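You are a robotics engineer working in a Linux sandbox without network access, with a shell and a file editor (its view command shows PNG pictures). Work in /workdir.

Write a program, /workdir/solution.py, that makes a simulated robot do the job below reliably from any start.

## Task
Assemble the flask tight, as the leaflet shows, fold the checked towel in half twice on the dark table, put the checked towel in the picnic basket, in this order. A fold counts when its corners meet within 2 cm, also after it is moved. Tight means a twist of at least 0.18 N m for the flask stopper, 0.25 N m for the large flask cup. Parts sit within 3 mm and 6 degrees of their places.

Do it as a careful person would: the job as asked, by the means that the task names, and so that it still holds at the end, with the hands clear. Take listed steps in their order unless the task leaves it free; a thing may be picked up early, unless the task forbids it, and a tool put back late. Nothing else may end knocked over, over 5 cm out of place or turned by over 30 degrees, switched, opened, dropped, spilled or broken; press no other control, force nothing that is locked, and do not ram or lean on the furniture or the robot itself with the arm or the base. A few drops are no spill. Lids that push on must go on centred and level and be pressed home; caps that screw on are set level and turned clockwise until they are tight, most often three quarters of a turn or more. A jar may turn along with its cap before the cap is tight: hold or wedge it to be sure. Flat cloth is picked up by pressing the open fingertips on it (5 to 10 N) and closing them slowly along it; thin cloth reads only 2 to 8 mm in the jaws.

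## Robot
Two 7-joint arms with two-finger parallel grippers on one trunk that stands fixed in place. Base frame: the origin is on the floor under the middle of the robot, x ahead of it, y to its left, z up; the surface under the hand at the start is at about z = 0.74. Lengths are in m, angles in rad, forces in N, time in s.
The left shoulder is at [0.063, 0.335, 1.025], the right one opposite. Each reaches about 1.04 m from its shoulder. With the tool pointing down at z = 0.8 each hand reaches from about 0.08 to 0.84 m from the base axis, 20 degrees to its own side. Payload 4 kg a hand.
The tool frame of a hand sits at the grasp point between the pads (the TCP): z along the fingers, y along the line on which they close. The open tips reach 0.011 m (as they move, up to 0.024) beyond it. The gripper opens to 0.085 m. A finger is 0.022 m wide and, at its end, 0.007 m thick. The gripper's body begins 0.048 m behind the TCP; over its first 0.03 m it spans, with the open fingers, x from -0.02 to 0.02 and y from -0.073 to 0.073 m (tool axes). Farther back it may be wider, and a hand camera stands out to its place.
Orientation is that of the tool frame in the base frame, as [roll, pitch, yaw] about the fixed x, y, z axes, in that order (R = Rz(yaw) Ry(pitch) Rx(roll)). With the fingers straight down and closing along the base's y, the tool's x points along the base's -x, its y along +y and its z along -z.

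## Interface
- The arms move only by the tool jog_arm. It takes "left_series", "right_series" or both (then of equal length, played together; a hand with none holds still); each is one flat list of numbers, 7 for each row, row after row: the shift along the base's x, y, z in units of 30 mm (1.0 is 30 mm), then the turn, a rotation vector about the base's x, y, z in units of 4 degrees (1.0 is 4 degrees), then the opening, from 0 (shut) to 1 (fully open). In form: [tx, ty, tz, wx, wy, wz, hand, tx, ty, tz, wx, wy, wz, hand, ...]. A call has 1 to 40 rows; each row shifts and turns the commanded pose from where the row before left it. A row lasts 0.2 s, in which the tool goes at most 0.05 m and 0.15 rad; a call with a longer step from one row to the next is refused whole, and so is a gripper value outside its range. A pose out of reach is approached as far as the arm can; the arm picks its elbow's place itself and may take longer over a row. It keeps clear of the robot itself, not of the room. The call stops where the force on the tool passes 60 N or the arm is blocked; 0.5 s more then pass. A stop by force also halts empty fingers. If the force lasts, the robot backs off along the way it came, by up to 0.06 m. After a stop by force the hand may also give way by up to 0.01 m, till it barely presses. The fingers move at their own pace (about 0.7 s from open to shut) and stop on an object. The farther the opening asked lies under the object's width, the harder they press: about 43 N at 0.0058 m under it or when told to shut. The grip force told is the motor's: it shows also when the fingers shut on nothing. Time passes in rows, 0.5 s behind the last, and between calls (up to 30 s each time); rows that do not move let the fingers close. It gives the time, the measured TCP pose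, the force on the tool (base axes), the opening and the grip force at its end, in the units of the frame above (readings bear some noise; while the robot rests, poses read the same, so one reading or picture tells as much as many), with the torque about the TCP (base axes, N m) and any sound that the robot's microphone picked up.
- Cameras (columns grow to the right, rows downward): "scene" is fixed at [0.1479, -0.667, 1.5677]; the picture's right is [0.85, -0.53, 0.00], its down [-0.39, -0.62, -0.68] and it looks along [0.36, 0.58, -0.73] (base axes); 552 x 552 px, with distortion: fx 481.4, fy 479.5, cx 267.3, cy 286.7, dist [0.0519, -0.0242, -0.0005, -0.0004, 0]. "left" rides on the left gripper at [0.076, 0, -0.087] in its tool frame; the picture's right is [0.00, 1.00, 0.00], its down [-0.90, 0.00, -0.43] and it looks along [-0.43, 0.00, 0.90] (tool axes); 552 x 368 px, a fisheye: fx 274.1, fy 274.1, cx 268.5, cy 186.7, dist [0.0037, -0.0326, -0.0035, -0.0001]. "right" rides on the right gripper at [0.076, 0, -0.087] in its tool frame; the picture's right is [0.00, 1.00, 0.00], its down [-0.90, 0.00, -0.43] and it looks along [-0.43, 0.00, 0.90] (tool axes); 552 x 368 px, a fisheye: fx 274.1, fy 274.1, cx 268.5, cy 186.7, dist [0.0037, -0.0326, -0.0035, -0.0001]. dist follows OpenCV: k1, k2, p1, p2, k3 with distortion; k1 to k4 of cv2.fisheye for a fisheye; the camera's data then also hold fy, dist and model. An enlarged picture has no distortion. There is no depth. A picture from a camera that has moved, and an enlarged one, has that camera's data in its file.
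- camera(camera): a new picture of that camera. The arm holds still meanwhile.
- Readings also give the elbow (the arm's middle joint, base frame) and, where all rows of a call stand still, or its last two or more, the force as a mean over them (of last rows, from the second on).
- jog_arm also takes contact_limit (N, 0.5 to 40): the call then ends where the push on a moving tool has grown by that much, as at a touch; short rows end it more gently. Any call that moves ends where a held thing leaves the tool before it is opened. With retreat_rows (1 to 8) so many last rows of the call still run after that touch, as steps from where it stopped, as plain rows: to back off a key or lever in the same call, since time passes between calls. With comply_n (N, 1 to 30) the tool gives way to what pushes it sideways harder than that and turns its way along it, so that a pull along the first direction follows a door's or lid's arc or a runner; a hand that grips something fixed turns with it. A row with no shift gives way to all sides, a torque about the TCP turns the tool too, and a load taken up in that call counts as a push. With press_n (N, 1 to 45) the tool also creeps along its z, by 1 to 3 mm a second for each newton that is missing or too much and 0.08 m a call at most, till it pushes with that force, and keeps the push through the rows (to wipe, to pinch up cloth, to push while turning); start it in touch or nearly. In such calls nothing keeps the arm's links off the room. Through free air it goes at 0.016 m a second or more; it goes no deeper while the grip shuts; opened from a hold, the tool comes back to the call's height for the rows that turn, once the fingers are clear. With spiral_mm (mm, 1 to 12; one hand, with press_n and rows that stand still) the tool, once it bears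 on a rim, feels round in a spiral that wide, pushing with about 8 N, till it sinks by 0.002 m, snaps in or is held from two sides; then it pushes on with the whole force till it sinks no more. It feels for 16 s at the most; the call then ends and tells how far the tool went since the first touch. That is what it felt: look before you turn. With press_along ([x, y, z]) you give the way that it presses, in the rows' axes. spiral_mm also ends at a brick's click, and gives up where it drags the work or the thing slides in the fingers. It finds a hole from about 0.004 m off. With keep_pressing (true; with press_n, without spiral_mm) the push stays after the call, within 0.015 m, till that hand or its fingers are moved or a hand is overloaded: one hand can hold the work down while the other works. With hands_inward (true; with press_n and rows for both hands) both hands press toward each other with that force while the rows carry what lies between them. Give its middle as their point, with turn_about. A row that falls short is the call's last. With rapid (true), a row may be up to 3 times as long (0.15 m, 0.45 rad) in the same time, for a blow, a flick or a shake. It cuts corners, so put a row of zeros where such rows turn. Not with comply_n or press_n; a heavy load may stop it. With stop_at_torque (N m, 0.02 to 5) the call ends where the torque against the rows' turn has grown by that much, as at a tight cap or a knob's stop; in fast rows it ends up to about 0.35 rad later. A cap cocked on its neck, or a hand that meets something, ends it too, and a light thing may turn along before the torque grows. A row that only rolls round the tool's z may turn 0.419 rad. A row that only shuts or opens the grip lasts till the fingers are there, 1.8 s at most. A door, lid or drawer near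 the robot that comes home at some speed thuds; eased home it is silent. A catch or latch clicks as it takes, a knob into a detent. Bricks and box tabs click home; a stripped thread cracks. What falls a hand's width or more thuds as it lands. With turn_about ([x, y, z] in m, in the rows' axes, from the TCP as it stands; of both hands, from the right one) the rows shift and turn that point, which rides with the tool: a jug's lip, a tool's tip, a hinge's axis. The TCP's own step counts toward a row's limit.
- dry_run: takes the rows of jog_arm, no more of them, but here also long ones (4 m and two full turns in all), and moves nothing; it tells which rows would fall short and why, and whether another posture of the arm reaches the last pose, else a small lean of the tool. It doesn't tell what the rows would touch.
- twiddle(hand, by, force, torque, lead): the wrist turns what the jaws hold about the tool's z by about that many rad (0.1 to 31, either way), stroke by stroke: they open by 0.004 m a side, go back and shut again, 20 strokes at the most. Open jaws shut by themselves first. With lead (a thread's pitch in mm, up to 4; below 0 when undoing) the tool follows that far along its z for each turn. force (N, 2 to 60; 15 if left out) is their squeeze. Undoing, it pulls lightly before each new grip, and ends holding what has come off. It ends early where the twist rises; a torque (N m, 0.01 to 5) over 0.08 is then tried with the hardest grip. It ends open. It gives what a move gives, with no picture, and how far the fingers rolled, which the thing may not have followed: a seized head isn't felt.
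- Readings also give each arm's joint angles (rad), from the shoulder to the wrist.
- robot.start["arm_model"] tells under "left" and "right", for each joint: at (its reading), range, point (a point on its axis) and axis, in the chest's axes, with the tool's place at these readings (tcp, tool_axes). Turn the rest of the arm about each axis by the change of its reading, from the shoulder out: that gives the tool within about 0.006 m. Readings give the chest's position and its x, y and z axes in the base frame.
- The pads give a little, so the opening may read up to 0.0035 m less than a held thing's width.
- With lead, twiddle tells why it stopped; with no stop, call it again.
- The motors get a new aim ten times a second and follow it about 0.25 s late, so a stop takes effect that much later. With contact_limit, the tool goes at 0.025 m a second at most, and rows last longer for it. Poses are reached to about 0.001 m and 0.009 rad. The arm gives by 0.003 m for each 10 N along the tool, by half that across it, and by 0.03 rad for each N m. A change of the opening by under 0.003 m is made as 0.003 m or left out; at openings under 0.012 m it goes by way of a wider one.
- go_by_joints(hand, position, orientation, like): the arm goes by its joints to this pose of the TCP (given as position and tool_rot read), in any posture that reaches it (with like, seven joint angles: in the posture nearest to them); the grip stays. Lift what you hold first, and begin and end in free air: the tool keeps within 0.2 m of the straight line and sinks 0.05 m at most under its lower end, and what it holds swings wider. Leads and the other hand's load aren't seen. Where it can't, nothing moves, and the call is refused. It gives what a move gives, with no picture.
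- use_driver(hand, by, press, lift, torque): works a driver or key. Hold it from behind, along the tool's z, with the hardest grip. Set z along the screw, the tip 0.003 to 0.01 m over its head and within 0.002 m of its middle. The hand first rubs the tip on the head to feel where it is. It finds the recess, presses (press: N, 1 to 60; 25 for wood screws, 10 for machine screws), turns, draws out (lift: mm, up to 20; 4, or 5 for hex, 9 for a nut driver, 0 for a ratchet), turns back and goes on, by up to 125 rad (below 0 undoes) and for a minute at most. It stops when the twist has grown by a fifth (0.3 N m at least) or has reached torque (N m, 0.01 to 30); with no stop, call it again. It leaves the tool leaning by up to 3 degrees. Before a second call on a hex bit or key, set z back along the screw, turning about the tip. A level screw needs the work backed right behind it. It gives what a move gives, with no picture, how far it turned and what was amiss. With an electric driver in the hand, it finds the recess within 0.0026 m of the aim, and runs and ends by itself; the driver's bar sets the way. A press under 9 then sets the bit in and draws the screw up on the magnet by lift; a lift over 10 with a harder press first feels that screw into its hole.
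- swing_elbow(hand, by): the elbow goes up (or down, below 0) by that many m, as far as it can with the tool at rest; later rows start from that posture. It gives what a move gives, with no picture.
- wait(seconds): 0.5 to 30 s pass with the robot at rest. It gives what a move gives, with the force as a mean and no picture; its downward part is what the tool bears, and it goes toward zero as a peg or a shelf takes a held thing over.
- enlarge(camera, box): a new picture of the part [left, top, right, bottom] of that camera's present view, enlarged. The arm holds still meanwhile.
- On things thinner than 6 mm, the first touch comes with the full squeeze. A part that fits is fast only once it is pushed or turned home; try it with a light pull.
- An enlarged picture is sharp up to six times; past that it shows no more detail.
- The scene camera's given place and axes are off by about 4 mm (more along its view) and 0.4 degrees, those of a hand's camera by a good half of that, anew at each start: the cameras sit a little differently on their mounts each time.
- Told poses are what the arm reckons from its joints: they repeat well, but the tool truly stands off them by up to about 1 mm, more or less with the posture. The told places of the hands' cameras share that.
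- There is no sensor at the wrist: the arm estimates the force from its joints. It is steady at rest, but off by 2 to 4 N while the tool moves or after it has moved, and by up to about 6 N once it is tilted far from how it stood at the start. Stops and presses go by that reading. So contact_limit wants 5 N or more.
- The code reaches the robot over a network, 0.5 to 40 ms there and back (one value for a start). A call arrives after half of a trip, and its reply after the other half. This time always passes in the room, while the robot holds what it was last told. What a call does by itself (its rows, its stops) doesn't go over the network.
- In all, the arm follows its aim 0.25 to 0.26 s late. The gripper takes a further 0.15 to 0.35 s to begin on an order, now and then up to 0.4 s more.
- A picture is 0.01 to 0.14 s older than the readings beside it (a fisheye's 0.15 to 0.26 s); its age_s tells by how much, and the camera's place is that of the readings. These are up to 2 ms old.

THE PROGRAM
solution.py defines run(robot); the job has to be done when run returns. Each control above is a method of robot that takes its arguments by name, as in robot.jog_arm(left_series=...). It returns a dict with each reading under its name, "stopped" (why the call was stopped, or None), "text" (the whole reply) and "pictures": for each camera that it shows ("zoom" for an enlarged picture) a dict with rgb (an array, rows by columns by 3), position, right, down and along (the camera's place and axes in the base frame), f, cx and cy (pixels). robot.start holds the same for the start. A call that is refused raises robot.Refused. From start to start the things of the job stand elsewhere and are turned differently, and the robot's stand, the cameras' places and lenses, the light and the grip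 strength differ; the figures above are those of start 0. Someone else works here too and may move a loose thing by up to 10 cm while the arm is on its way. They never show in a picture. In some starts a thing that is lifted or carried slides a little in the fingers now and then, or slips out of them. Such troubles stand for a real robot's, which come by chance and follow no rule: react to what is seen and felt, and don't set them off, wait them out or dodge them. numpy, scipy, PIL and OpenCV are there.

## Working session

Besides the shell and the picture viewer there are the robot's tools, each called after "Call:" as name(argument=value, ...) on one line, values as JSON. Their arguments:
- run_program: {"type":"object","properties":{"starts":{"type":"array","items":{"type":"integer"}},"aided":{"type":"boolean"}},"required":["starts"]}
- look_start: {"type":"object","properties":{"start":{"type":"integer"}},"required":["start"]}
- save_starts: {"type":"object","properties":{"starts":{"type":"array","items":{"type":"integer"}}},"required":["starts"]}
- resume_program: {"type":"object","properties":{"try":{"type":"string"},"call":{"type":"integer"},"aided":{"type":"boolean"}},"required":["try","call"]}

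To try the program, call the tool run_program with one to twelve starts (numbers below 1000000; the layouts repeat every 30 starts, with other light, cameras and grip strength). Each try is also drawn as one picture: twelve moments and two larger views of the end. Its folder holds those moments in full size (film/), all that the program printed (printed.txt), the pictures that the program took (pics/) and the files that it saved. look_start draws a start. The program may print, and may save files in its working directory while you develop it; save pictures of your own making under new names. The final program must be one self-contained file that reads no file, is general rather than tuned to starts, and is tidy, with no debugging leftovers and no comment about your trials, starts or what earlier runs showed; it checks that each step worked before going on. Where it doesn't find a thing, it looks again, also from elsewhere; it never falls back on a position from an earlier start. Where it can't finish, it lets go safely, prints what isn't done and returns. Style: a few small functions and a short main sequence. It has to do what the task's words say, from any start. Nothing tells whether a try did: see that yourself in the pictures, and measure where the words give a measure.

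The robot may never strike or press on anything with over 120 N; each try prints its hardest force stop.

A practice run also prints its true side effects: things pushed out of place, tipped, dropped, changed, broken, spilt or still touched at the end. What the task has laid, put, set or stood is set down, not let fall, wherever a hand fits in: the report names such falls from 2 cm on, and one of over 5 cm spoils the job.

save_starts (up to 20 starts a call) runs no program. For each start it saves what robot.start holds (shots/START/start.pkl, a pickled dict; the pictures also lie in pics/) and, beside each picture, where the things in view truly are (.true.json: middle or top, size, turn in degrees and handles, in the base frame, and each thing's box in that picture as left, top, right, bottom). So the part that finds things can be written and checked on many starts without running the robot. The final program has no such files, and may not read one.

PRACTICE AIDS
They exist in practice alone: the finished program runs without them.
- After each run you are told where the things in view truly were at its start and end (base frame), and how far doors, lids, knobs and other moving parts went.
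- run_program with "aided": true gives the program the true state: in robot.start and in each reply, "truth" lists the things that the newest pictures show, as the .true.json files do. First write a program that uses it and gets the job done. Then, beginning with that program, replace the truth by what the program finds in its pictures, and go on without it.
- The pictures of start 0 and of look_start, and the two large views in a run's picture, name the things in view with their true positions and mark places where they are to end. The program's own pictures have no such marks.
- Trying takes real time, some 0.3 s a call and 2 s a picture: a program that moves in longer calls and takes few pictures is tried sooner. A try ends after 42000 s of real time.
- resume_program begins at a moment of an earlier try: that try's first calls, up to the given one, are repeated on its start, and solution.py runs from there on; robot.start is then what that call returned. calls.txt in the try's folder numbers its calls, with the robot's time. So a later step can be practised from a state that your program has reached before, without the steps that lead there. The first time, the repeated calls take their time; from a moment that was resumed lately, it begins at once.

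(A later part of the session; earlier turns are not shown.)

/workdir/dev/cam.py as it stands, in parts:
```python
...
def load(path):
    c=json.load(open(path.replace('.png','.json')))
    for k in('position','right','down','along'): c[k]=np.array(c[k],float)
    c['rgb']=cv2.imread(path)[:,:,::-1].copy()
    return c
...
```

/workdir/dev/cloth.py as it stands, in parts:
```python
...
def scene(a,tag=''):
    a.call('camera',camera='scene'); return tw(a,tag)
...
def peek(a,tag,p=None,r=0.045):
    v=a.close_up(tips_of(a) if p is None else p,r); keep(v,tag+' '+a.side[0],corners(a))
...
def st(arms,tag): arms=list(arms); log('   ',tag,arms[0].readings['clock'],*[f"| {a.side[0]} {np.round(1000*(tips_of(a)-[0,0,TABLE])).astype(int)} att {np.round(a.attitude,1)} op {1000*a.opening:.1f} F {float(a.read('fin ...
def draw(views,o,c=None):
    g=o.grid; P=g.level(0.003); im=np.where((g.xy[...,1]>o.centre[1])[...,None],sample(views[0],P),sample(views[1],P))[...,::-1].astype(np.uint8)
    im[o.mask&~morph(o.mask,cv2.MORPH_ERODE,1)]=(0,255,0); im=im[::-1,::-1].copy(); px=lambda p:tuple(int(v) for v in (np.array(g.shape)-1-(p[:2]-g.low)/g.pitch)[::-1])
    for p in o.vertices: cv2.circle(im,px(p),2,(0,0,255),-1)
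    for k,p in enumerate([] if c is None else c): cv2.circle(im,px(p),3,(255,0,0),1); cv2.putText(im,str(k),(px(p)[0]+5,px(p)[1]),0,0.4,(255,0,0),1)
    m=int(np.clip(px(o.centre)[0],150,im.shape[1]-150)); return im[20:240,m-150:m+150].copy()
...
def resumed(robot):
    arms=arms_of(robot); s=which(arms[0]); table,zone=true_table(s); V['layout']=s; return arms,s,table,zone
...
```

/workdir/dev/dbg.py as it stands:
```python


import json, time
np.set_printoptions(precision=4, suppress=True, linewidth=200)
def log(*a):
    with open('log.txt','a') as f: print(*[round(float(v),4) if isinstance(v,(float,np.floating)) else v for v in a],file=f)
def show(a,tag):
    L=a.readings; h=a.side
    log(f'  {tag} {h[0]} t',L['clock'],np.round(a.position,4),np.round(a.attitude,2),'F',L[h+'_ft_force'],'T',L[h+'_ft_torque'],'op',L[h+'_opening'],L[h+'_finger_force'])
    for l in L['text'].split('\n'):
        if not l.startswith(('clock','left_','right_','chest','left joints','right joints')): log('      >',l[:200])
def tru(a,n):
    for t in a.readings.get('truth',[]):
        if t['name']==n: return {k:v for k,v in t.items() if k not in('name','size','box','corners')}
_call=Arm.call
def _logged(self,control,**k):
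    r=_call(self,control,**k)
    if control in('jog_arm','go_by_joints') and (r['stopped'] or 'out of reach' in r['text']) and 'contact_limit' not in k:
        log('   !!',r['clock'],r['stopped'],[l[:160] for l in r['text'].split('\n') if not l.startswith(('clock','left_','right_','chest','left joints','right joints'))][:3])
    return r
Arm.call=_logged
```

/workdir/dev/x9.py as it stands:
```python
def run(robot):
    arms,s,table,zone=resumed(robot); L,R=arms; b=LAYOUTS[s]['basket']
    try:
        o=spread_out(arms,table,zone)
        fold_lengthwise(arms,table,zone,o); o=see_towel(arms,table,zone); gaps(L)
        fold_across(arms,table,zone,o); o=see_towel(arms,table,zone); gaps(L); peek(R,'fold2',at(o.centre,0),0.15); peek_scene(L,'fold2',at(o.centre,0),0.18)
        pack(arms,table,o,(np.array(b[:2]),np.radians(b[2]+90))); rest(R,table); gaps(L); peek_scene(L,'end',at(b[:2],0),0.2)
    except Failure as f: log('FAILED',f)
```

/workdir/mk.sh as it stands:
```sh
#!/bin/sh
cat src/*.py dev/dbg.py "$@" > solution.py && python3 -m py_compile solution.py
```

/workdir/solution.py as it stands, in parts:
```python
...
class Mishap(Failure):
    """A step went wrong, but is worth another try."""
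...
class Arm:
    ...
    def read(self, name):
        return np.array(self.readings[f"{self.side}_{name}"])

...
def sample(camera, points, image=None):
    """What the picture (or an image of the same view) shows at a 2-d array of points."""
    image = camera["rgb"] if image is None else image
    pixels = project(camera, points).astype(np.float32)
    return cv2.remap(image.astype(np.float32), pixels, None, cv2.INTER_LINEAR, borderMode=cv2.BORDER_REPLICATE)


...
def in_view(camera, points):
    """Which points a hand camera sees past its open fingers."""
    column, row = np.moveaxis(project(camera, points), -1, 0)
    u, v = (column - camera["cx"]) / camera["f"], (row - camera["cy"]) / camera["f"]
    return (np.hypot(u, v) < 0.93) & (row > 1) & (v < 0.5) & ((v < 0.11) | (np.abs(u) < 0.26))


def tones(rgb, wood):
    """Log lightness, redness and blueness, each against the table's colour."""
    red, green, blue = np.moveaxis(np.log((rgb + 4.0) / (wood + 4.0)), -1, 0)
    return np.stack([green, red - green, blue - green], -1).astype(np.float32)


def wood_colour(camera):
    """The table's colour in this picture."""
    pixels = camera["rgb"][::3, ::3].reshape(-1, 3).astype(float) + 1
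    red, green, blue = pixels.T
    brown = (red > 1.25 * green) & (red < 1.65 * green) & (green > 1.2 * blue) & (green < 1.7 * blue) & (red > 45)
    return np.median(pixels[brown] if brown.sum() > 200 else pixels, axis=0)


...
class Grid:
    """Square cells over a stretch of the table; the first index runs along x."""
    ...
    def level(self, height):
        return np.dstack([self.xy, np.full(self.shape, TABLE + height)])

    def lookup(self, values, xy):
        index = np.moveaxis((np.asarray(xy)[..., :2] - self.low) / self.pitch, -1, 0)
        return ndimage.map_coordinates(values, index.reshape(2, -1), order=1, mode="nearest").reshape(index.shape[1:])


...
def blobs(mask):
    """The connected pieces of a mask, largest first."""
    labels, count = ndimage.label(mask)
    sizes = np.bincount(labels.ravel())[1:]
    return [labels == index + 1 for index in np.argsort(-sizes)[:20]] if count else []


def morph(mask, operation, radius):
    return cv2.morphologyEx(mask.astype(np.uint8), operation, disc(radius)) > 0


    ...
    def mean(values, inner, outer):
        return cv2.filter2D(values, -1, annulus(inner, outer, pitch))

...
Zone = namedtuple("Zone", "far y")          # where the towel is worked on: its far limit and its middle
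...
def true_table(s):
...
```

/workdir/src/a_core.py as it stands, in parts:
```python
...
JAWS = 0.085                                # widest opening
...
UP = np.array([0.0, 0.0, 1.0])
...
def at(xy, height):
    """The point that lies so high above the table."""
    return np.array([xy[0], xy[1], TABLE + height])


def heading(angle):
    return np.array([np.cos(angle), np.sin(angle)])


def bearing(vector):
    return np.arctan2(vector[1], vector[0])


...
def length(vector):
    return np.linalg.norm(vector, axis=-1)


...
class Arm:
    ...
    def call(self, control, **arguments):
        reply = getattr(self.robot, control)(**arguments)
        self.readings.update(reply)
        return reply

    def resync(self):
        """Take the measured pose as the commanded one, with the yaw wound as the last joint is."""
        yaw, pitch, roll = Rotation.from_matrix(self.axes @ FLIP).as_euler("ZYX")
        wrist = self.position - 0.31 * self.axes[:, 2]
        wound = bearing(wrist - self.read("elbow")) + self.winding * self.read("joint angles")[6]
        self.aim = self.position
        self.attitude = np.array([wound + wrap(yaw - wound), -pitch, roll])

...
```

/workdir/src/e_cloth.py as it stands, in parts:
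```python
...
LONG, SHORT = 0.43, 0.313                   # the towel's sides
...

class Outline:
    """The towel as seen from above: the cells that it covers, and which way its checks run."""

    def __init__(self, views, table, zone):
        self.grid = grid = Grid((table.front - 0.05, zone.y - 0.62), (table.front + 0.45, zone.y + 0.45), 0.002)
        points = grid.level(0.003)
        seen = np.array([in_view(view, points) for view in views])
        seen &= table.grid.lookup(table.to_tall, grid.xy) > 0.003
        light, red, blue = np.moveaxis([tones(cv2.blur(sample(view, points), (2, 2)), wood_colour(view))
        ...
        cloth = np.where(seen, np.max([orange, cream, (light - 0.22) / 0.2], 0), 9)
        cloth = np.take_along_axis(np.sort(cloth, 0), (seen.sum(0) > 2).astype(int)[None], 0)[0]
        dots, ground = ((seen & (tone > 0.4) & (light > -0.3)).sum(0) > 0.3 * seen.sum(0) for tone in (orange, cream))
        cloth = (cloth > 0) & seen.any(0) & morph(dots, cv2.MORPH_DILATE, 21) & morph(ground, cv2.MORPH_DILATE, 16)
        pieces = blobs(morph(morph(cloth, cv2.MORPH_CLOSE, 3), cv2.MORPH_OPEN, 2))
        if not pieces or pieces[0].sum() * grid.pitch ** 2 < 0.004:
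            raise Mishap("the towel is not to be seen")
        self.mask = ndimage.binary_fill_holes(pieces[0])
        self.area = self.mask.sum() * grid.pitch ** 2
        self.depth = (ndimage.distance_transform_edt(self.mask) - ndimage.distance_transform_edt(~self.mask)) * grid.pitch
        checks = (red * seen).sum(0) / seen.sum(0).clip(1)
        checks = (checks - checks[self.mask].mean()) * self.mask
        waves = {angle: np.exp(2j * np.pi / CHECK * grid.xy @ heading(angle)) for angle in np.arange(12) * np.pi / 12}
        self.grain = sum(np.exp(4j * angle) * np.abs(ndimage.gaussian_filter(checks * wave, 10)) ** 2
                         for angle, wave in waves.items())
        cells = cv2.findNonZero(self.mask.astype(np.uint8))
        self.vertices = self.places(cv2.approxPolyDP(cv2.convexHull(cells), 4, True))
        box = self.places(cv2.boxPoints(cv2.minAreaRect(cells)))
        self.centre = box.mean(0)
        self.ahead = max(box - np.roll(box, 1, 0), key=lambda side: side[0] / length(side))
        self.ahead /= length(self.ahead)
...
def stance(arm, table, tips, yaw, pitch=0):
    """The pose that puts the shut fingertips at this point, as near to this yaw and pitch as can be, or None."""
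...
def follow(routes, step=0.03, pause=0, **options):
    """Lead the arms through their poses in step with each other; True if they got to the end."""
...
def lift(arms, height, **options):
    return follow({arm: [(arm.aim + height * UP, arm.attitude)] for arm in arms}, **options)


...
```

Call:
resume_program(try="022_start2", call=140, aided=true)

```text
start 2: the program crashed; ended at 520 s after 103 calls; force stops 0; side effects: none; picture: runs/031_start2/film.png
truly, at the start (base frame, m): tea flask middle [0.514, 0.281, 0.821], turned 170.0 degrees; cork sleeve middle [0.651, 0.192, 0.77], turned -117.0 degrees; grip band middle [0.392, 0.292, 0.749], turned -10.0 degrees; shoulder ring middle [0.513, 0.378, 0.745], turned 99.0 degrees; leaf infuser middle [0.707, 0.432, 0.765], turned 135.0 degrees; stopper seal middle [0.559, 0.093, 0.746], turned -3.0 degrees; small flask cup middle [0.542, 0.171, 0.764], turned -117.0 degrees; flask stopper middle [0.611, 0.275, 0.751], turned -125.0 degrees; large flask cup middle [0.635, 0.383, 0.771], turned -4.0 degrees; checked towel middle [0.547, -0.132, 0.762], its own corners [[0.534, -0.098, 0.741], [0.655, -0.196, 0.772], [0.568, -0.145, 0.798], [0.458, -0.041, 0.741]], 23% lying open; dark table top [0.58, 0.41, 0.74], turned -90.0 degrees; picnic basket top [0.512, -0.433, 0.745], turned -93.0 degrees; flask leaflet middle [0.757, -0.14, 0.883], turned -89.0 degrees
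truly, at the end (base frame, m): tea flask middle [0.74, 0.37, 0.821], turned -130.0 degrees; cork sleeve middle [0.74, 0.15, 0.77], turned -49.0 degrees; grip band middle [0.759, 0.219, 0.749], turned -113.0 degrees; shoulder ring middle [0.75, 0.49, 0.745], turned 176.0 degrees; leaf infuser middle [0.707, 0.432, 0.765], turned 135.0 degrees; stopper seal middle [0.6, 0.489, 0.746], turned 108.0 degrees; small flask cup middle [0.641, 0.419, 0.764], turned -66.0 degrees; flask stopper middle [0.67, 0.49, 0.752], turned -14.0 degrees; large flask cup middle [0.759, 0.29, 0.771], turned 82.0 degrees; checked towel middle [0.579, -0.004, 0.745], its own corners [[0.357, -0.081, 0.742], [0.634, 0.146, 0.775], [0.518, 0.057, 0.741], [0.603, -0.253, 0.748]], 66% lying open; dark table top [0.58, 0.41, 0.74], turned -90.0 degrees; picnic basket top [0.512, -0.433, 0.745], turned -93.0 degrees; flask leaflet middle [0.757, -0.14, 0.883], turned -89.0 degrees; picnic basket middle [0.512, -0.433, 0.767], turned -93.0 degrees; red airlock middle [0.63, 0.543, 0.778], turned -90.0 degrees; blue airlock middle [0.63, 0.605, 0.778], turned -90.0 degrees
Traceback (most recent call last):
  File "solution.py", line 1338, in run
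    o=spread_out(arms,table,zone)
  File "solution.py", line 1175, in spread_out
    shed(arms, table, zone)
    ~~~~^^^^^^^^^^^^^^^^^^^
  File "solution.py", line 1158, in shed
    release([arm for arm in arms if arm not in keeper and arm.width == 0], BITE)
    ~~~~~~~^^^^^^^^^^^^^^^^^^^^^^^^^^^^^^^^^^^^^^^^^^^^^^^^^^^^^^^^^^^^^^^^^^^^^
  File "solution.py", line 1049, in release
    lift(arms, 0)
    ~~~~^^^^^^^^^
  File "solution.py", line 1003, in lift
    return follow({arm: [(arm.aim + height * UP, arm.attitude)] for arm in arms}, **options)
  File "solution.py", line 999, in follow
    return play({arm: poses[1:] + poses[-1:] * pause for arm, poses in paths.items()}, **options)
  File "solution.py", line 184, in play
    count = max(map(len, paths.values()))
ValueError: max() iterable argument is empty
```

```bash
cd /workdir; d=$(ls -d runs/* | tail -1); echo $d; cat $d/log.txt; ls $d
```

```text
runs/031_start2
SIGHT 0 size [314. 432.] area 0.963 miss [15, 14, 37, 9] t 278.9 real 9 [[347,215,1],[344,-207,14],[658,-203,12],[634,219,4]] open 0.97 
pairs [([0.35, 0.22, 0.35, -0.2], np.float64(0.73)), ([0.34, 0.16, 0.35, -0.2], np.float64(0.1)), ([0.63, 0.19, 0.66, -0.2], np.float64(0.29))]
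    closed 297.6 | l [372 204   2] att [-1.6 -0.  -0. ] op 1.2 F 14 | r [ 366 -188    2] att [1.6 0.  0. ] op 2.4 F 19
   !! 299.5 stopped in row 3 (left hand): the held thing left the tool; the commanded pose is now the measured one ['stopped in row 3 (left hand): the held thing left the tool; the commanded pose is now the measured one']
    lifted 299.5 | l [372 204  25] att [-1.6 -0.  -0. ] op 0.0 F 6 | r [ 366 -188   26] att [ 1.6 -0.   0. ] op 2.4 F 19
SIGHT 1 size [254. 418.] area 0.492 miss [137, 89, 18, 53] t 332.9 real 187 [[400,22,1],[474,285,1],[368,-7,6],[554,-145,1]] open 0.5 
pairs [([0.48, 0.28, 0.37, 0.0], np.float64(-0.82)), ([0.51, 0.28, 0.37, 0.0], np.float64(-1.49)), ([0.43, 0.2, 0.37, 0.0], np.float64(-1.77))]
    closed 349.9 | l [485 267   1] att [-0.3  0.   0. ] op 0.0 F 12 | r [392  10   2] att [-0.3  0.   0. ] op 2.4 F 28
    lifted 352.3 | l [485 268  31] att [-0.3  0.   0. ] op 0.0 F 11 | r [391   7  31] att [-0.3  0.   0. ] op 2.4 F 28
SIGHT 2 size [151. 396.] area 0.284 miss [81, 43, 20, 27] t 380.7 real 353 [[485,-115,1],[445,2,4],[474,213,3],[437,-80,2]] open 0.31 
pairs [([0.45, 0.25, 0.44, -0.05], np.float64(-0.71)), ([0.5, 0.28, 0.44, -0.05], np.float64(-0.6)), ([0.5, 0.28, 0.6, -0.07], np.float64(-0.98))]
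    closed 394.6 | l [471 242   3] att [-0.1  0.  -0. ] op 8.4 F 6 | r [451 -52   4] att [-0.1  0.  -0. ] op 2.4 F 27
    lifted 397.1 | l [469 243  32] att [-0.1  0.  -0. ] op 3.6 F 27 | r [451 -52  33] att [-0.1  0.  -0. ] op 2.4 F 28
    taut 0.340 402.7 | l [448 174 376] att [ 0. -0.  0.] op 3.6 F 26 | r [ 449 -173  376] att [ 0. -0. -0.] op 2.4 F 28
SIGHT 3 size [145. 377.] area 0.261 miss [17, 83, 80, 3] t 439.4 real 579 [[578,59,1],[485,-128,1],[403,5,3],[477,212,21]] open 0.3 
pairs [([0.47, 0.24, 0.46, -0.09], np.float64(-2.09)), ([0.47, 0.24, 0.52, -0.13], np.float64(-2.32)), ([0.47, 0.24, 0.41, 0.01], np.float64(-2.34))]
    closed 453.7 | l [482 237   3] att [-1.6  0.  -0. ] op 0.0 F 1 | r [480 -84   3] att [ 1.6  0.  -0. ] op 1.5 F 10
   !! 455.7 stopped in row 3 (left hand): the held thing left the tool; the commanded pose is now the measured one ['stopped in row 3 (left hand): the held thing left the tool; the commanded pose is now the measured one']
    lifted 455.7 | l [482 238  31] att [-1.6  0.  -0. ] op 0.0 F 0 | r [479 -85  30] att [ 1.6  0.  -0. ] op 1.5 F 10
SIGHT 4 size [172. 327.] area 0.252 miss [4, 53, 81, 62] t 486.5 real 735 [[574,48,35],[510,118,10],[528,-15,1],[433,-39,1]] open 0.27 
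pairs [([0.57, 0.15, 0.41, -0.06], np.float64(-2.74)), ([0.51, 0.26, 0.57, 0.05], np.float64(-2.46)), ([0.48, 0.26, 0.57, 0.05], np.float64(-2.65))]
    closed 499.7 | l [542 140   3] att [-0.7 -0.  -0. ] op 8.1 F 4 | r [421 -39   4] att [-0.7  0.   0. ] op 9.3 F 24
    lifted 502.1 | l [542 142  31] att [-0.7  0.  -0. ] op 3.3 F 24 | r [420 -41  33] att [-0.7  0.   0. ] op 9.3 F 24
    taut 0.360 509.4 | l [450 184 375] att [-0.1 -0.   0. ] op 3.6 F 24 | r [ 448 -184  377] att [-0.1 -0.  -0. ] op 9.6 F 25
   laid t 515.3 real 890 [[357,-81,2],[634,158,12],[517,57,1],[609,-249,7]] open 0.63 
calls.txt
film
film.png
log.txt
pics
printed.txt
sight0.pkl
sight0.png
sight1.pkl
sight1.png
sight2.pkl
sight2.png
sight3.pkl
sight3.png
sight4.pkl
sight4.png
solution.py
```

```bash
cd /workdir; python3 - <<'EOF'
import cv2,numpy as np,glob
ims=[cv2.imread(f) for f in sorted(glob.glob('runs/031_start2/sight*.png'))]
ims=[cv2.resize(i,None,fx=1.5,fy=1.5) for i in ims]
ims+= [ims[0]*0]*(-len(ims)%3)
cv2.imwrite('/tmp/m.png',np.vstack([np.hstack(ims[i:i+3]) for i in range(0,len(ims),3)]))
EOF
cat dev/mont.py; sed -n 1,170p dev/old_cloth.py | grep -n "def pinch" -A32
```

```text
import sys,cv2,numpy as np
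def mont(files,out,cols=3,w=None,labels=None):
    ims=[cv2.imread(f) if isinstance(f,str) else f for f in files]
    if w: ims=[cv2.resize(i,(w,int(i.shape[0]*w/i.shape[1])),interpolation=cv2.INTER_AREA if w<i.shape[1] else cv2.INTER_CUBIC) for i in ims]
    H=max(i.shape[0] for i in ims); W=max(i.shape[1] for i in ims)
    rows=-(-len(ims)//cols); M=np.zeros((rows*H,cols*W,3),np.uint8)
    for k,i in enumerate(ims):
        r,c=divmod(k,cols); M[r*H:r*H+i.shape[0],c*W:c*W+i.shape[1]]=i
        lab=labels[k] if labels else ('/'.join(files[k].split('/')[-3::2]) if isinstance(files[k],str) else str(k))
        cv2.putText(M,lab,(c*W+3,r*H+12),0,0.4,(0,255,255),1)
    cv2.imwrite(out,M)
if __name__=='__main__':
    mont(sys.argv[4:],sys.argv[1],int(sys.argv[2]),int(sys.argv[3]) or None)
75:def pinch2(table,grips,bite=0.035,force=7,stepw=0.007):
76-    arms=list(grips)
77-    poses={a:stance(a,table,at(xy,0.002),yaw)[1] for a,(xy,yaw) in grips.items()}
78-    for a in arms: a.width=bite
79-    follow({a:[(p+0.08*UP,att),(p+0.006*UP,att)] for a,(p,att) in poses.items()},step=0.04)
80-    n=int(round(bite/stepw))
81-    press_rows(arms,[bite]*4+list(np.linspace(bite,0,n+1)[1:])+[0,0],force); st(arms,'closed')
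82-    shift(arms,0.003*UP,pause=1); shift(arms,0.015*UP); st(arms,'lifted')
83-def arc(table,arms,ends,turns,hend=0.004,top=0.65):
84-    ways={}
85-    for a,e,turn in zip(arms,ends,turns):
86-        p=tips_of(a)[:2]; r=length(e-p)/2
87-        ways[a]=[(at(p+(e-p)*f,h),a.attitude[0]+turn*k) for f,h,k in ((0.22,0.7*top*r,0.1),(0.5,top*r,0.5),(0.78,0.55*top*r,0.9),(0.94,0.018,1),(1,hend,1))]
88-    strain,routes=plan(table,ways); log('arc strain',strain,[np.round(r[-1][1],2) for r in routes.values()]); follow(routes,step=0.025); st(arms,'down')
89-def zoom(a,table,xy,name,r=0.09):
90-    p=at(xy,0); att=np.array([0,0.35,0]); a.width=JAWS; a.go(draw_in(a,lens_over(p,att,0.27),att),att,pause=3); v=a.close_up(p,r); c=tw(a,name)
91-    g=Grid(p[:2]-0.08,p[:2]+0.08,0.0005); im=sample(v,g.level(0.004)).astype(np.uint8)[::-1,::-1,::-1].copy()
92-    for k,p in enumerate(c):
93-        p=v['position']+(p-v['position'])*(TABLE+0.004-v['position'][2])/(p[2]-v['position'][2])
94-        q=np.array(g.shape)-1-(p[:2]-g.low)/g.pitch; cv2.circle(im,(int(q[1]),int(q[0])),3,(255,0,0),1); cv2.putText(im,str(k),(int(q[1])+5,int(q[0])),0,0.4,(255,0,0),1)
95-    cv2.imwrite(name+'.png',im)
96-PK=[]
97-def keep(v,tag,c=None):
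98-    im=np.ascontiguousarray(v['rgb'][...,::-1]); s=300/max(im.shape[:2]); im=cv2.resize(im,None,fx=s,fy=s,interpolation=cv2.INTER_AREA); o=np.zeros((300,300,3),np.uint8); o[:im.shape[0],:im.shape[1]]=im
99-    if c is not None:
100-        for k,q in enumerate(project(v,c)*s):
101-            if np.all(np.abs(q)<1000): cv2.circle(o,(int(q[0]),int(q[1])),4,(255,0,0),1); cv2.putText(o,str(k),(int(q[0])+5,int(q[1])),0,0.45,(255,0,0),1)
102-    cv2.putText(o,tag,(3,14),0,0.5,(0,255,0),1); PK.append(o)
103-    t=PK+[o*0]*(-len(PK)%4); cv2.imwrite('peek.png',np.vstack([np.hstack(t[i:i+4]) for i in range(0,len(t),4)]))
104-def corners(a):
105-    t=tru(a,'checked towel'); return None if t is None else np.array(t['own_corners'])
106-def peek(a,tag,p=None,r=0.045):
107-    v=a.close_up(tips_of(a) if p is None else p,r); keep(v,tag+' '+a.side[0],corners(a))
```

View /tmp/m.png

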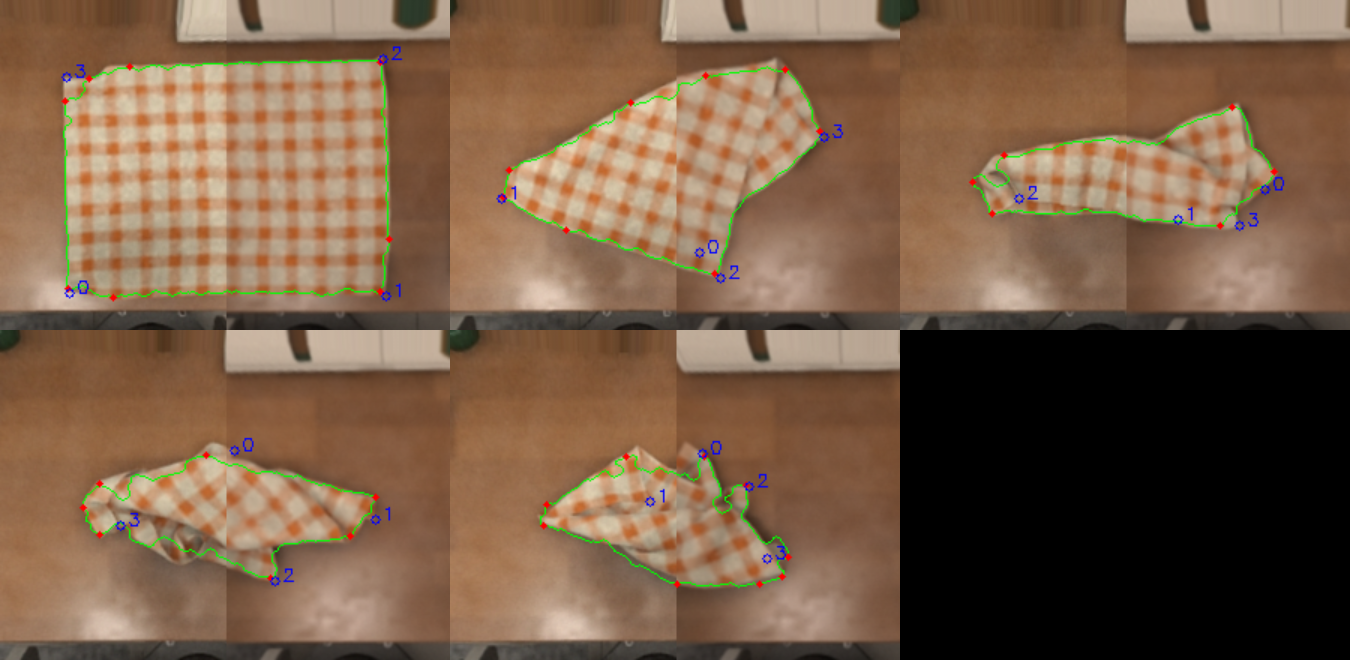

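```bash
cd /workdir; cat > /tmp/g1.py <<'EOF'
import pickle,sys,glob
exec(open('/workdir/solution.py').read())
views,c,s,zone=pickle.load(open(sys.argv[1],'rb')); table,_=true_table(s); zone=Zone(*zone)
g=Grid((table.front-0.03,zone.y-0.3),(table.front+0.38,zone.y+0.3),0.002); P=g.level(0.003); ims=[]
for v in views:
    rgb=sample(v,P); light,red,blue=np.moveaxis(tones(cv2.blur(rgb,(2,2)),wood_colour(v)),-1,0); print(wood_colour(v))
    orange = np.minimum(red - 0.09, -blue - 0.12) / 0.1
    cream = np.minimum((-red - 0.14) / 0.1, (light + 0.3) / 0.2)
    m=np.dstack([cream>0,light>0.22,orange>0])*200+(~in_view(v,P))[...,None]*50
    ims.append(np.vstack([r[::-1,::-1] for r in (rgb[...,::-1].astype(np.uint8),m.astype(np.uint8))]))
cv2.imwrite('/tmp/g1.png',np.hstack(ims))
EOF
python3 /tmp/g1.py runs/031_start2/sight0.pkl
```

```text
[148. 106.  74.]
[130.  91.  63.]
[135.  99.  73.]
[125.  91.  65.]
```

View /tmp/g1.png

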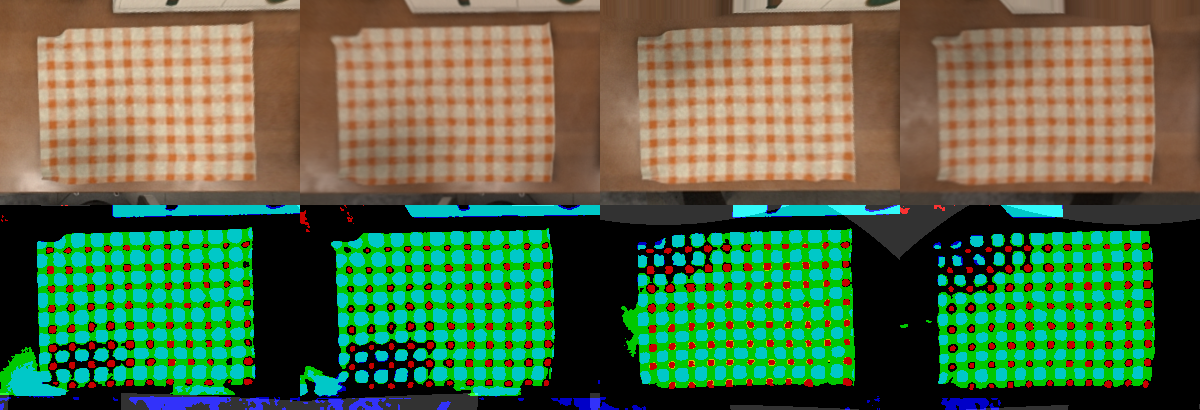

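```bash
cd /workdir; cat > /tmp/g1.py <<'EOF'
import pickle,sys,glob
exec(open('/workdir/solution.py').read())
rows=[]
for f,s_ in (('runs/031_start2/sight0.pkl',2),('runs/031_start2/sight3.pkl',2),('runs/022_start5/sight3.pkl',5),('runs/022_start13/sight2.pkl',13),('runs/022_start29/sight1.pkl',29)):
    views=pickle.load(open(f,'rb'))[0]; table,zone=true_table(s_)
    g=Grid((table.front-0.03,zone.y-0.35),(table.front+0.38,zone.y+0.3),0.002); P=g.level(0.003)
    T=np.array([tones(cv2.blur(sample(v,P),(2,2)),wood_colour(v)) for v in views]); light,red,blue=np.moveaxis(T,-1,0)
    rgb=np.mean([sample(v,P) for v in views],0)
    gr=lambda a:cv2.cvtColor(np.clip(a,0,255).astype(np.uint8),cv2.COLOR_GRAY2BGR)
    G=np.median([np.hypot(*np.gradient(cv2.GaussianBlur(t,(0,0),0.8),axis=(0,1))).sum(-1) for t in T],0)
    rows.append(np.hstack([r[::-1,::-1] for r in (rgb[...,::-1].astype(np.uint8),gr(128-900*(red+blue).mean(0)),gr(128+200*np.median(light-1.5*blue-0.5*red,0)),gr(G*1500))]))
cv2.imwrite('/tmp/g1.png',np.vstack(rows))
EOF
python3 /tmp/g1.py
```

```text
(no output)
```

View /tmp/g1.png

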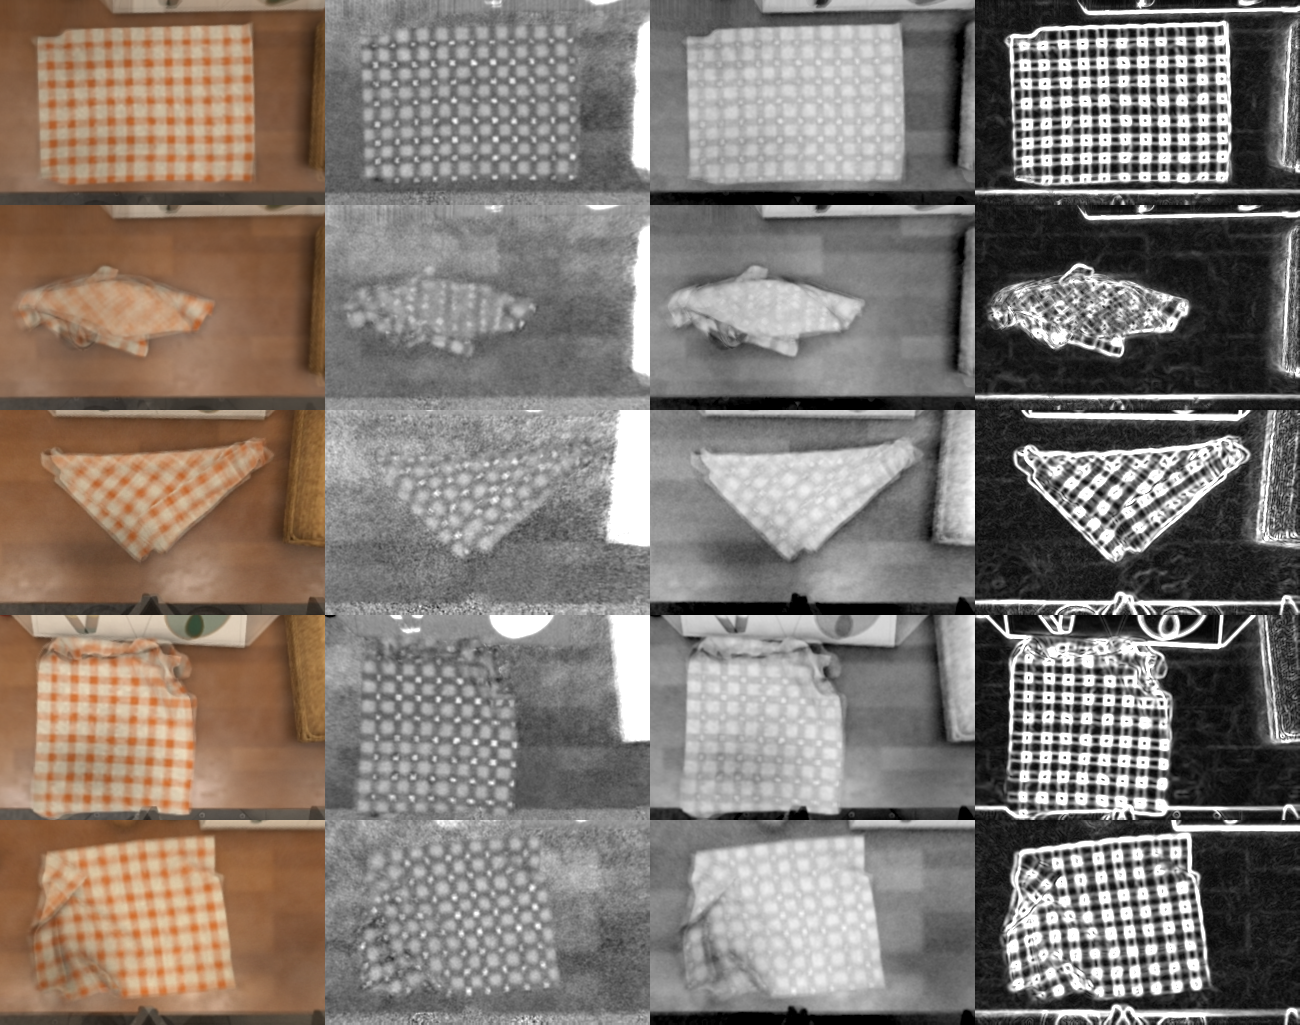

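```bash
cd /workdir; python3 - <<'EOF'
p='src/e_cloth.py'; s=open(p).read()
old=s[s.index("class Outline:"):s.index("        self.area = self.mask.sum()")]
new='''def towel_cells(light, red, blue):
    """The towel's cells in a level view. One blend of the tones evens out its checks and cancels glare."""
    blend = light - 1.5 * blue - 0.5 * red
    dots, ground = (red > 0.1) & (blue < -0.13) & (light > -0.3), (red < -0.17) & (light > -0.2)
    likely = morph(dots, cv2.MORPH_DILATE, 21) & morph(ground, cv2.MORPH_DILATE, 21) & (red + blue > -0.26)
    cores = blobs(morph(likely & (blend > 0.25), cv2.MORPH_OPEN, 3))
    if not cores or cores[0].sum() < 800:
        raise Mishap("the towel is not to be seen")
    around = ~morph(cores[0], cv2.MORPH_DILATE, 6) & (np.abs(blend) < 0.25)
    level = ndimage.gaussian_filter(blend * around, 12) / (ndimage.gaussian_filter(1.0 * around, 12) + 1e-6)
    cells = morph((blend - level > 0.17) & (red + blue > -0.26) | ground & likely, cv2.MORPH_OPEN, 1)
    cells &= morph(cores[0], cv2.MORPH_DILATE, 20)
    return ndimage.binary_fill_holes(blobs(morph(morph(cells, cv2.MORPH_CLOSE, 2), cv2.MORPH_OPEN, 2))[0])


class Outline:
    """The towel as seen from above: the cells that it covers, and which way its checks run."""

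    def __init__(self, views, table, zone):
        self.grid = grid = Grid((table.front - 0.05, zone.y - 0.62), (table.front + 0.45, zone.y + 0.45), 0.002)
        points = grid.level(0.003)
        seen = np.array([in_view(view, points) for view in views]) & (grid.xy[..., 0] > table.front - 0.02)
        seen &= table.grid.lookup(table.to_tall, grid.xy) > 0.003
        layers = np.ma.array([tones(cv2.blur(sample(view, points), (2, 2)), wood_colour(view)) for view in views],
                             mask=np.repeat(~seen[..., None], 3, -1))
        light, red, blue = np.moveaxis(np.ma.median(layers, 0).filled(-1), -1, 0)
        self.mask = towel_cells(light, red, blue)
'''
s=s.replace(old,new).replace('''        checks = (red * seen).sum(0) / seen.sum(0).clip(1)
        checks = (checks - checks[self.mask].mean()) * self.mask
''','''        checks = (red - red[self.mask].mean()) * self.mask
''')
open(p,'w').write(s)
EOF
./mk.sh dev/layouts.py dev/cloth.py dev/x9.py
cat > dev/re_outline.py <<'EOF'
import pickle,sys,glob,time
exec(open('/workdir/solution.py').read())
ims=[]
for f in sys.argv[1:]:
    d=pickle.load(open(f,'rb')); views,c=d[:2]; s=int(f.split('start')[1].split('/')[0])%30; table,zone=true_table(s); t=time.time()
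    try: o=Outline(views,table,zone)
    except Failure as e: print(f,e); continue
    im=draw(views,o,c); cv2.putText(im,f[5:].replace('start','').replace('sight','')[:-4],(2,12),0,0.4,(255,255,0),1); ims.append(im)
ims+=[ims[0]*0]*(-len(ims)%5)
cv2.imwrite('/tmp/m.png',np.vstack([np.hstack(ims[i:i+5]) for i in range(0,len(ims),5)])); print(time.time()-t)
EOF
python3 dev/re_outline.py runs/031_start2/sight*.pkl runs/022_start{5,10,13,29}/sight*.pkl
```

```text
runs/031_start2/sight3.pkl the towel is not to be seen
runs/031_start2/sight4.pkl the towel is not to be seen
runs/022_start5/sight1.pkl the towel is not to be seen
runs/022_start29/sight0.pkl the towel is not to be seen
runs/022_start29/sight2.pkl the towel is not to be seen
runs/022_start29/sight3.pkl the towel is not to be seen
0.37497401237487793
```

View /tmp/m.png

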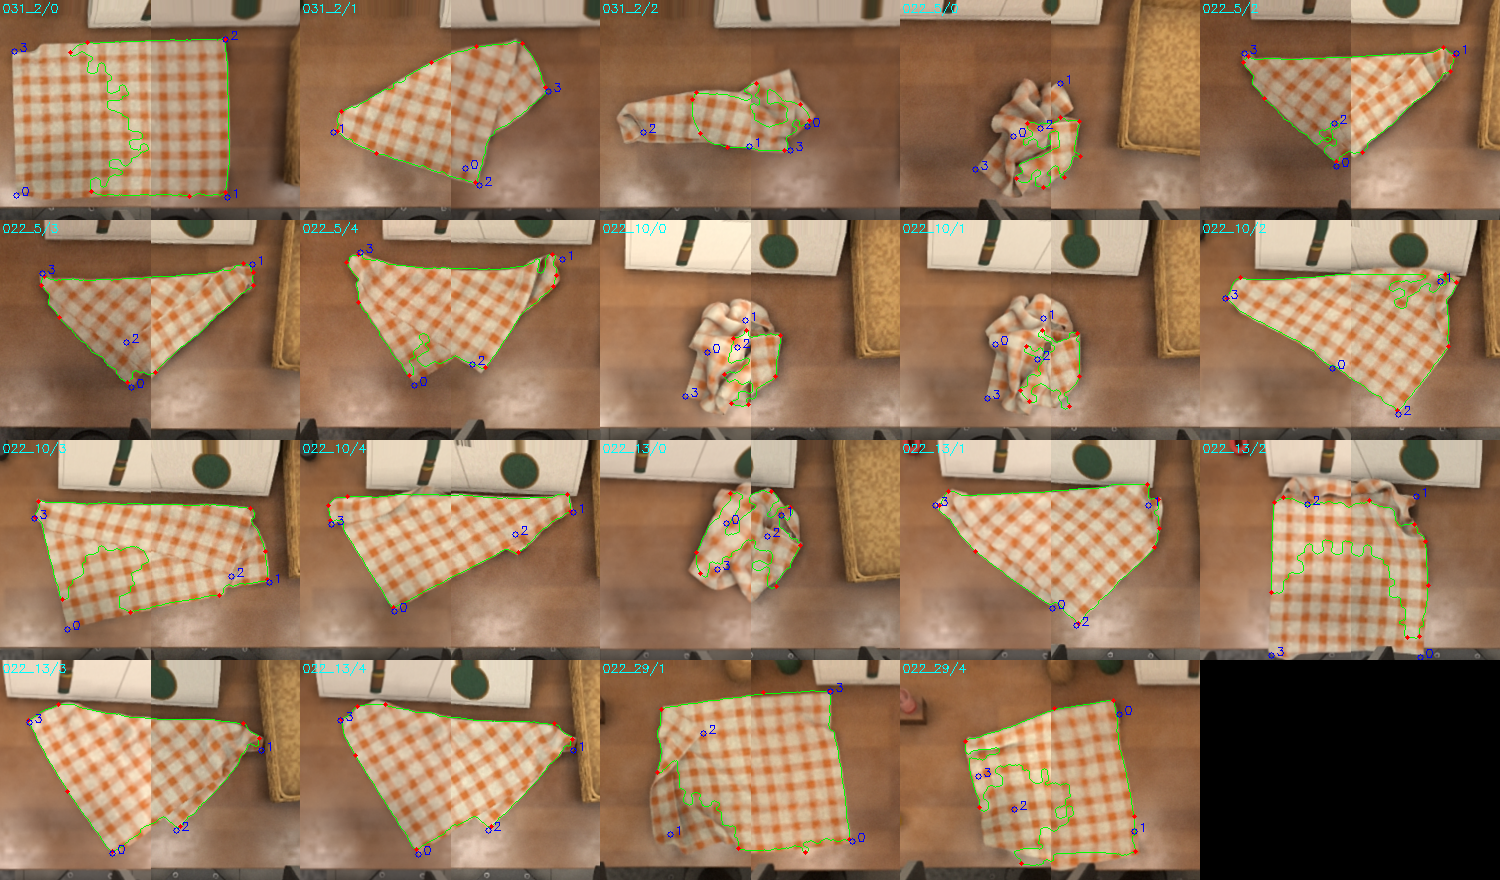

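```bash
cd /workdir; python3 - <<'EOF'
p='src/e_cloth.py'; s=open(p).read()
old=s[s.index("def towel_cells"):s.index("        self.area = self.mask.sum()")]
new='''def towel_cells(light, red, blue):
    """The towel's cells, from several level views. One blend of the tones evens out its checks and cancels glare."""
    blend = np.ma.median(light - 1.5 * blue - 0.5 * red, 0).filled(-1)
    dots = ((red > 0.08) & (blue < -0.1) & (light > -0.3)).any(0).filled(False)
    cream = ((red < -0.17) & (red + blue < -0.03) & (light > -0.25)).mean(0).filled(0) > 0.4
    wicker = morph(np.ma.median(red + blue, 0).filled(0) < -0.25, cv2.MORPH_OPEN, 5)
    checked = morph(dots, cv2.MORPH_DILATE, 21) & morph(cream, cv2.MORPH_DILATE, 17) & ~wicker
    bare = ~morph(cream, cv2.MORPH_DILATE, 12) & (np.abs(blend) < 0.25)
    level = ndimage.gaussian_filter(blend * bare, 12) / (ndimage.gaussian_filter(1.0 * bare, 12) + 1e-6)
    cells = morph(checked & ((blend - level > 0.16) | cream), cv2.MORPH_OPEN, 1)
    pieces = blobs(morph(morph(cells, cv2.MORPH_CLOSE, 2), cv2.MORPH_OPEN, 2))
    if not pieces or pieces[0].sum() < 1000:
        raise Mishap("the towel is not to be seen")
    return ndimage.binary_fill_holes(pieces[0])


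class Outline:
    """The towel as seen from above: the cells that it covers, and which way its checks run."""

    def __init__(self, views, table, zone):
        self.grid = grid = Grid((table.front - 0.05, zone.y - 0.62), (table.front + 0.45, zone.y + 0.45), 0.002)
        points = grid.level(0.003)
        seen = np.array([in_view(view, points) for view in views]) & (grid.xy[..., 0] > table.front - 0.02)
        seen &= table.grid.lookup(table.to_tall, grid.xy) > 0.003
        layers = [tones(cv2.blur(sample(view, points), (2, 2)), wood_colour(view)) for view in views]
        light, red, blue = (np.ma.array(tone, mask=~seen) for tone in np.moveaxis(layers, -1, 0))
        self.mask = towel_cells(light, red, blue)
'''
s=s.replace(old,new).replace('''        checks = (red - red[self.mask].mean()) * self.mask
''','''        checks = red.mean(0).filled(0)
        checks = (checks - checks[self.mask].mean()) * self.mask
''')
open(p,'w').write(s)
EOF
./mk.sh dev/layouts.py dev/cloth.py dev/x9.py
python3 dev/re_outline.py runs/031_start2/sight*.pkl runs/022_start{5,10,13,29}/sight*.pkl
```

```text
0.38608884811401367
```

View /tmp/m.png

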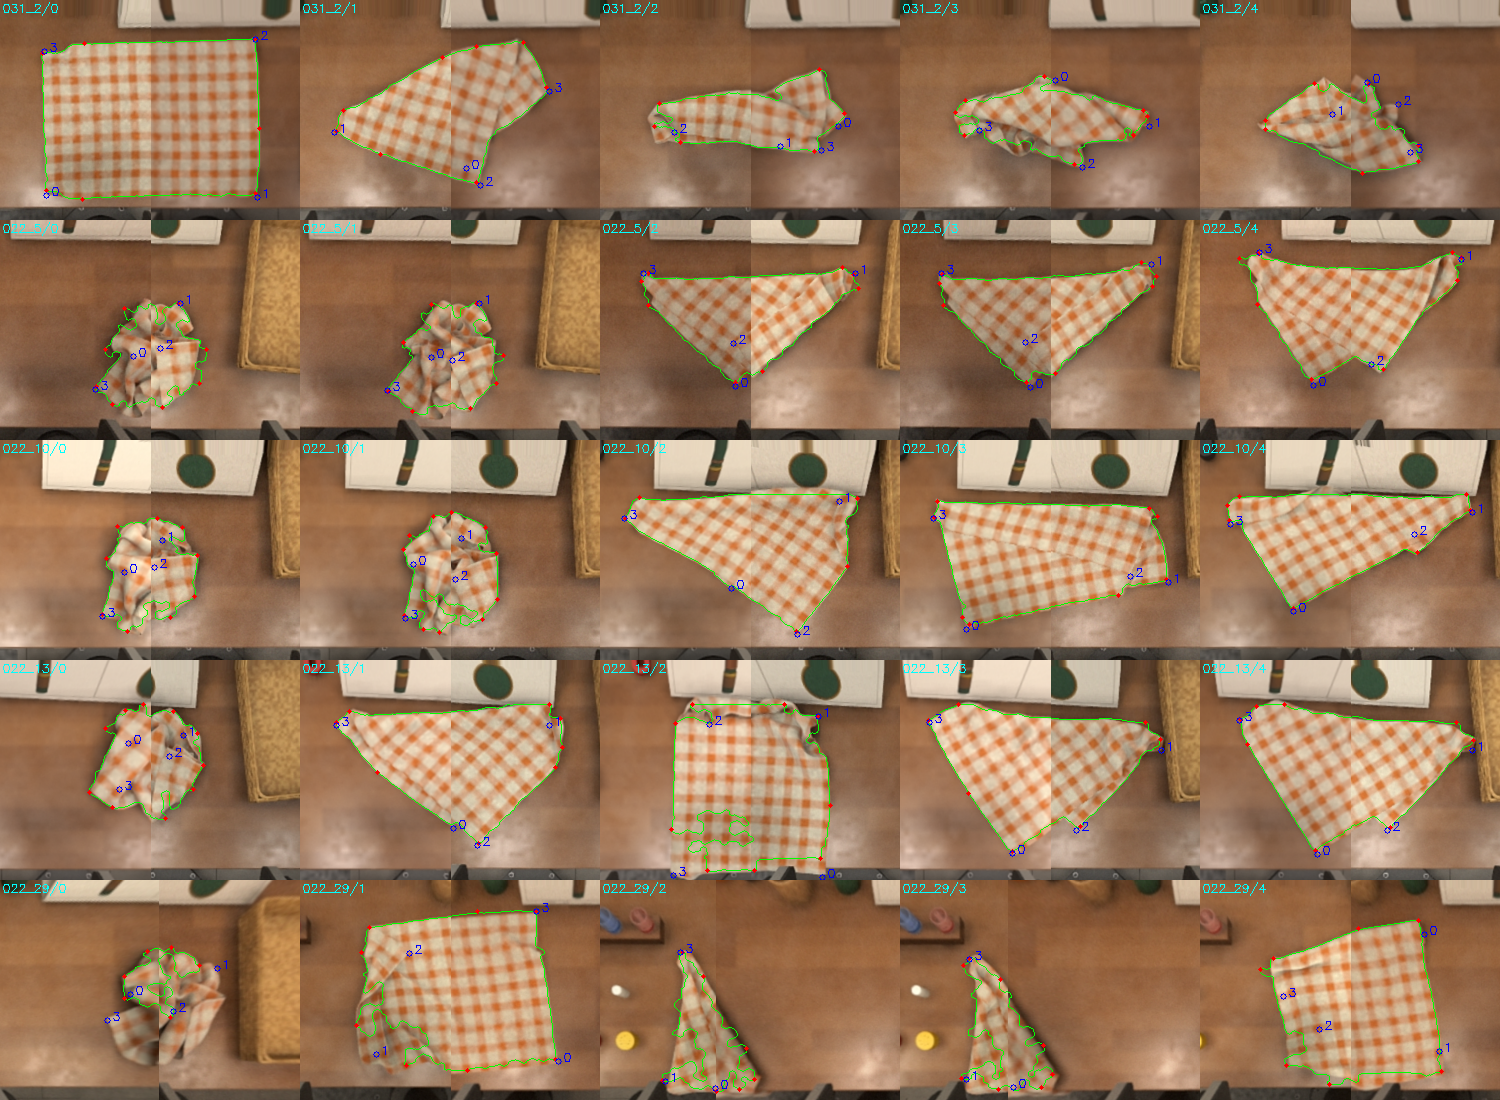

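```bash
cd /workdir; sed -i 's/(red + blue < -0.03) \& (light > -0.25))/(red + blue < -0.03) \& (light > -0.5))/' src/e_cloth.py
cat > dev/x10.py <<'EOF'
def trial(arms,table,specs,force=7,tag=''):
    c=scene(arms[0],'now')[:,:2]; ey=(c[1]-c[0]+c[2]-c[3]); ey/=length(ey); ex=heading(bearing(ey)+np.pi/2)
    o=(c[0]+c[1])/2-ey*LONG/2
    poses={}; bites={}
    for a,(u,v,bite,turn) in zip(arms,specs):
        poses[a]=stance(a,table,at(o+u*ey+v*ex,0),bearing(ey)+turn); bites[a]=a.width=bite
    follow({a:[(p+0.06*UP,t),(p+0.01*UP,t)] for a,(p,t) in poses.items()},step=0.045,pause=1)
    n=int(max(bites.values())/0.007)
    rows={a:[float(x) for w in [b]*4+list(np.linspace(b,0,n+1)[1:])+[0,0] for x in (0,0,0,0,0,0,w/JAWS)] for a,b in bites.items()}
    arms[0].call('jog_arm',**{a.side+'_series':r for a,r in rows.items()},press_n=force,press_along=[0,0,-1])
    for a in arms: a.width=0; a.resync()
    log('TRIAL',specs,force); st(arms,'closed'); lift(arms,0.003,pause=2); lift(arms,0.022,step=0.015,pause=1); st(arms,'lifted')
    for a,sp in zip(arms,specs): peek(a,'%d/%d'%(1000*sp[1],1000*sp[2]),r=0.04)
    follow({a:[(p+0.003*UP,t)] for a,(p,t) in poses.items()})
    rows={a:[float(x) for w in [0]+list(np.linspace(0,b,n+1)[1:])+[b] for x in (0,0,0,0,0,0,w/JAWS)] for a,b in bites.items()}
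    arms[0].call('jog_arm',**{a.side+'_series':r for a,r in rows.items()},press_n=4,press_along=[0,0,-1])
    for a in arms: a.width=bites[a]; a.resync()
    lift(arms,0.04)
def run(robot):
    arms,s,table,zone=resumed(robot); H=np.pi
    trial(arms,table,[(0.014,0.020,0.050,0),(0.24,0.025,0.060,H)])
    trial(arms,table,[(0.19,0.030,0.050,0),(0.416,0.014,0.050,H)])
    trial(arms,table,[(0.10,0.030,0.060,0),(0.33,0.039,0.060,H)])
    trial(arms,table,[(0.014,0.147,0.050,0),(0.416,0.147,0.060,H)])
    trial(arms,table,[(0.10,0.166,0.044,0),(0.33,0.166,0.050,H)])
    trial(arms,table,[(0.020,0.25,0.050,H/2),(0.41,0.25,0.040,H/2)])
EOF
./mk.sh dev/layouts.py dev/cloth.py dev/x10.py
```

```text
(no output)
```

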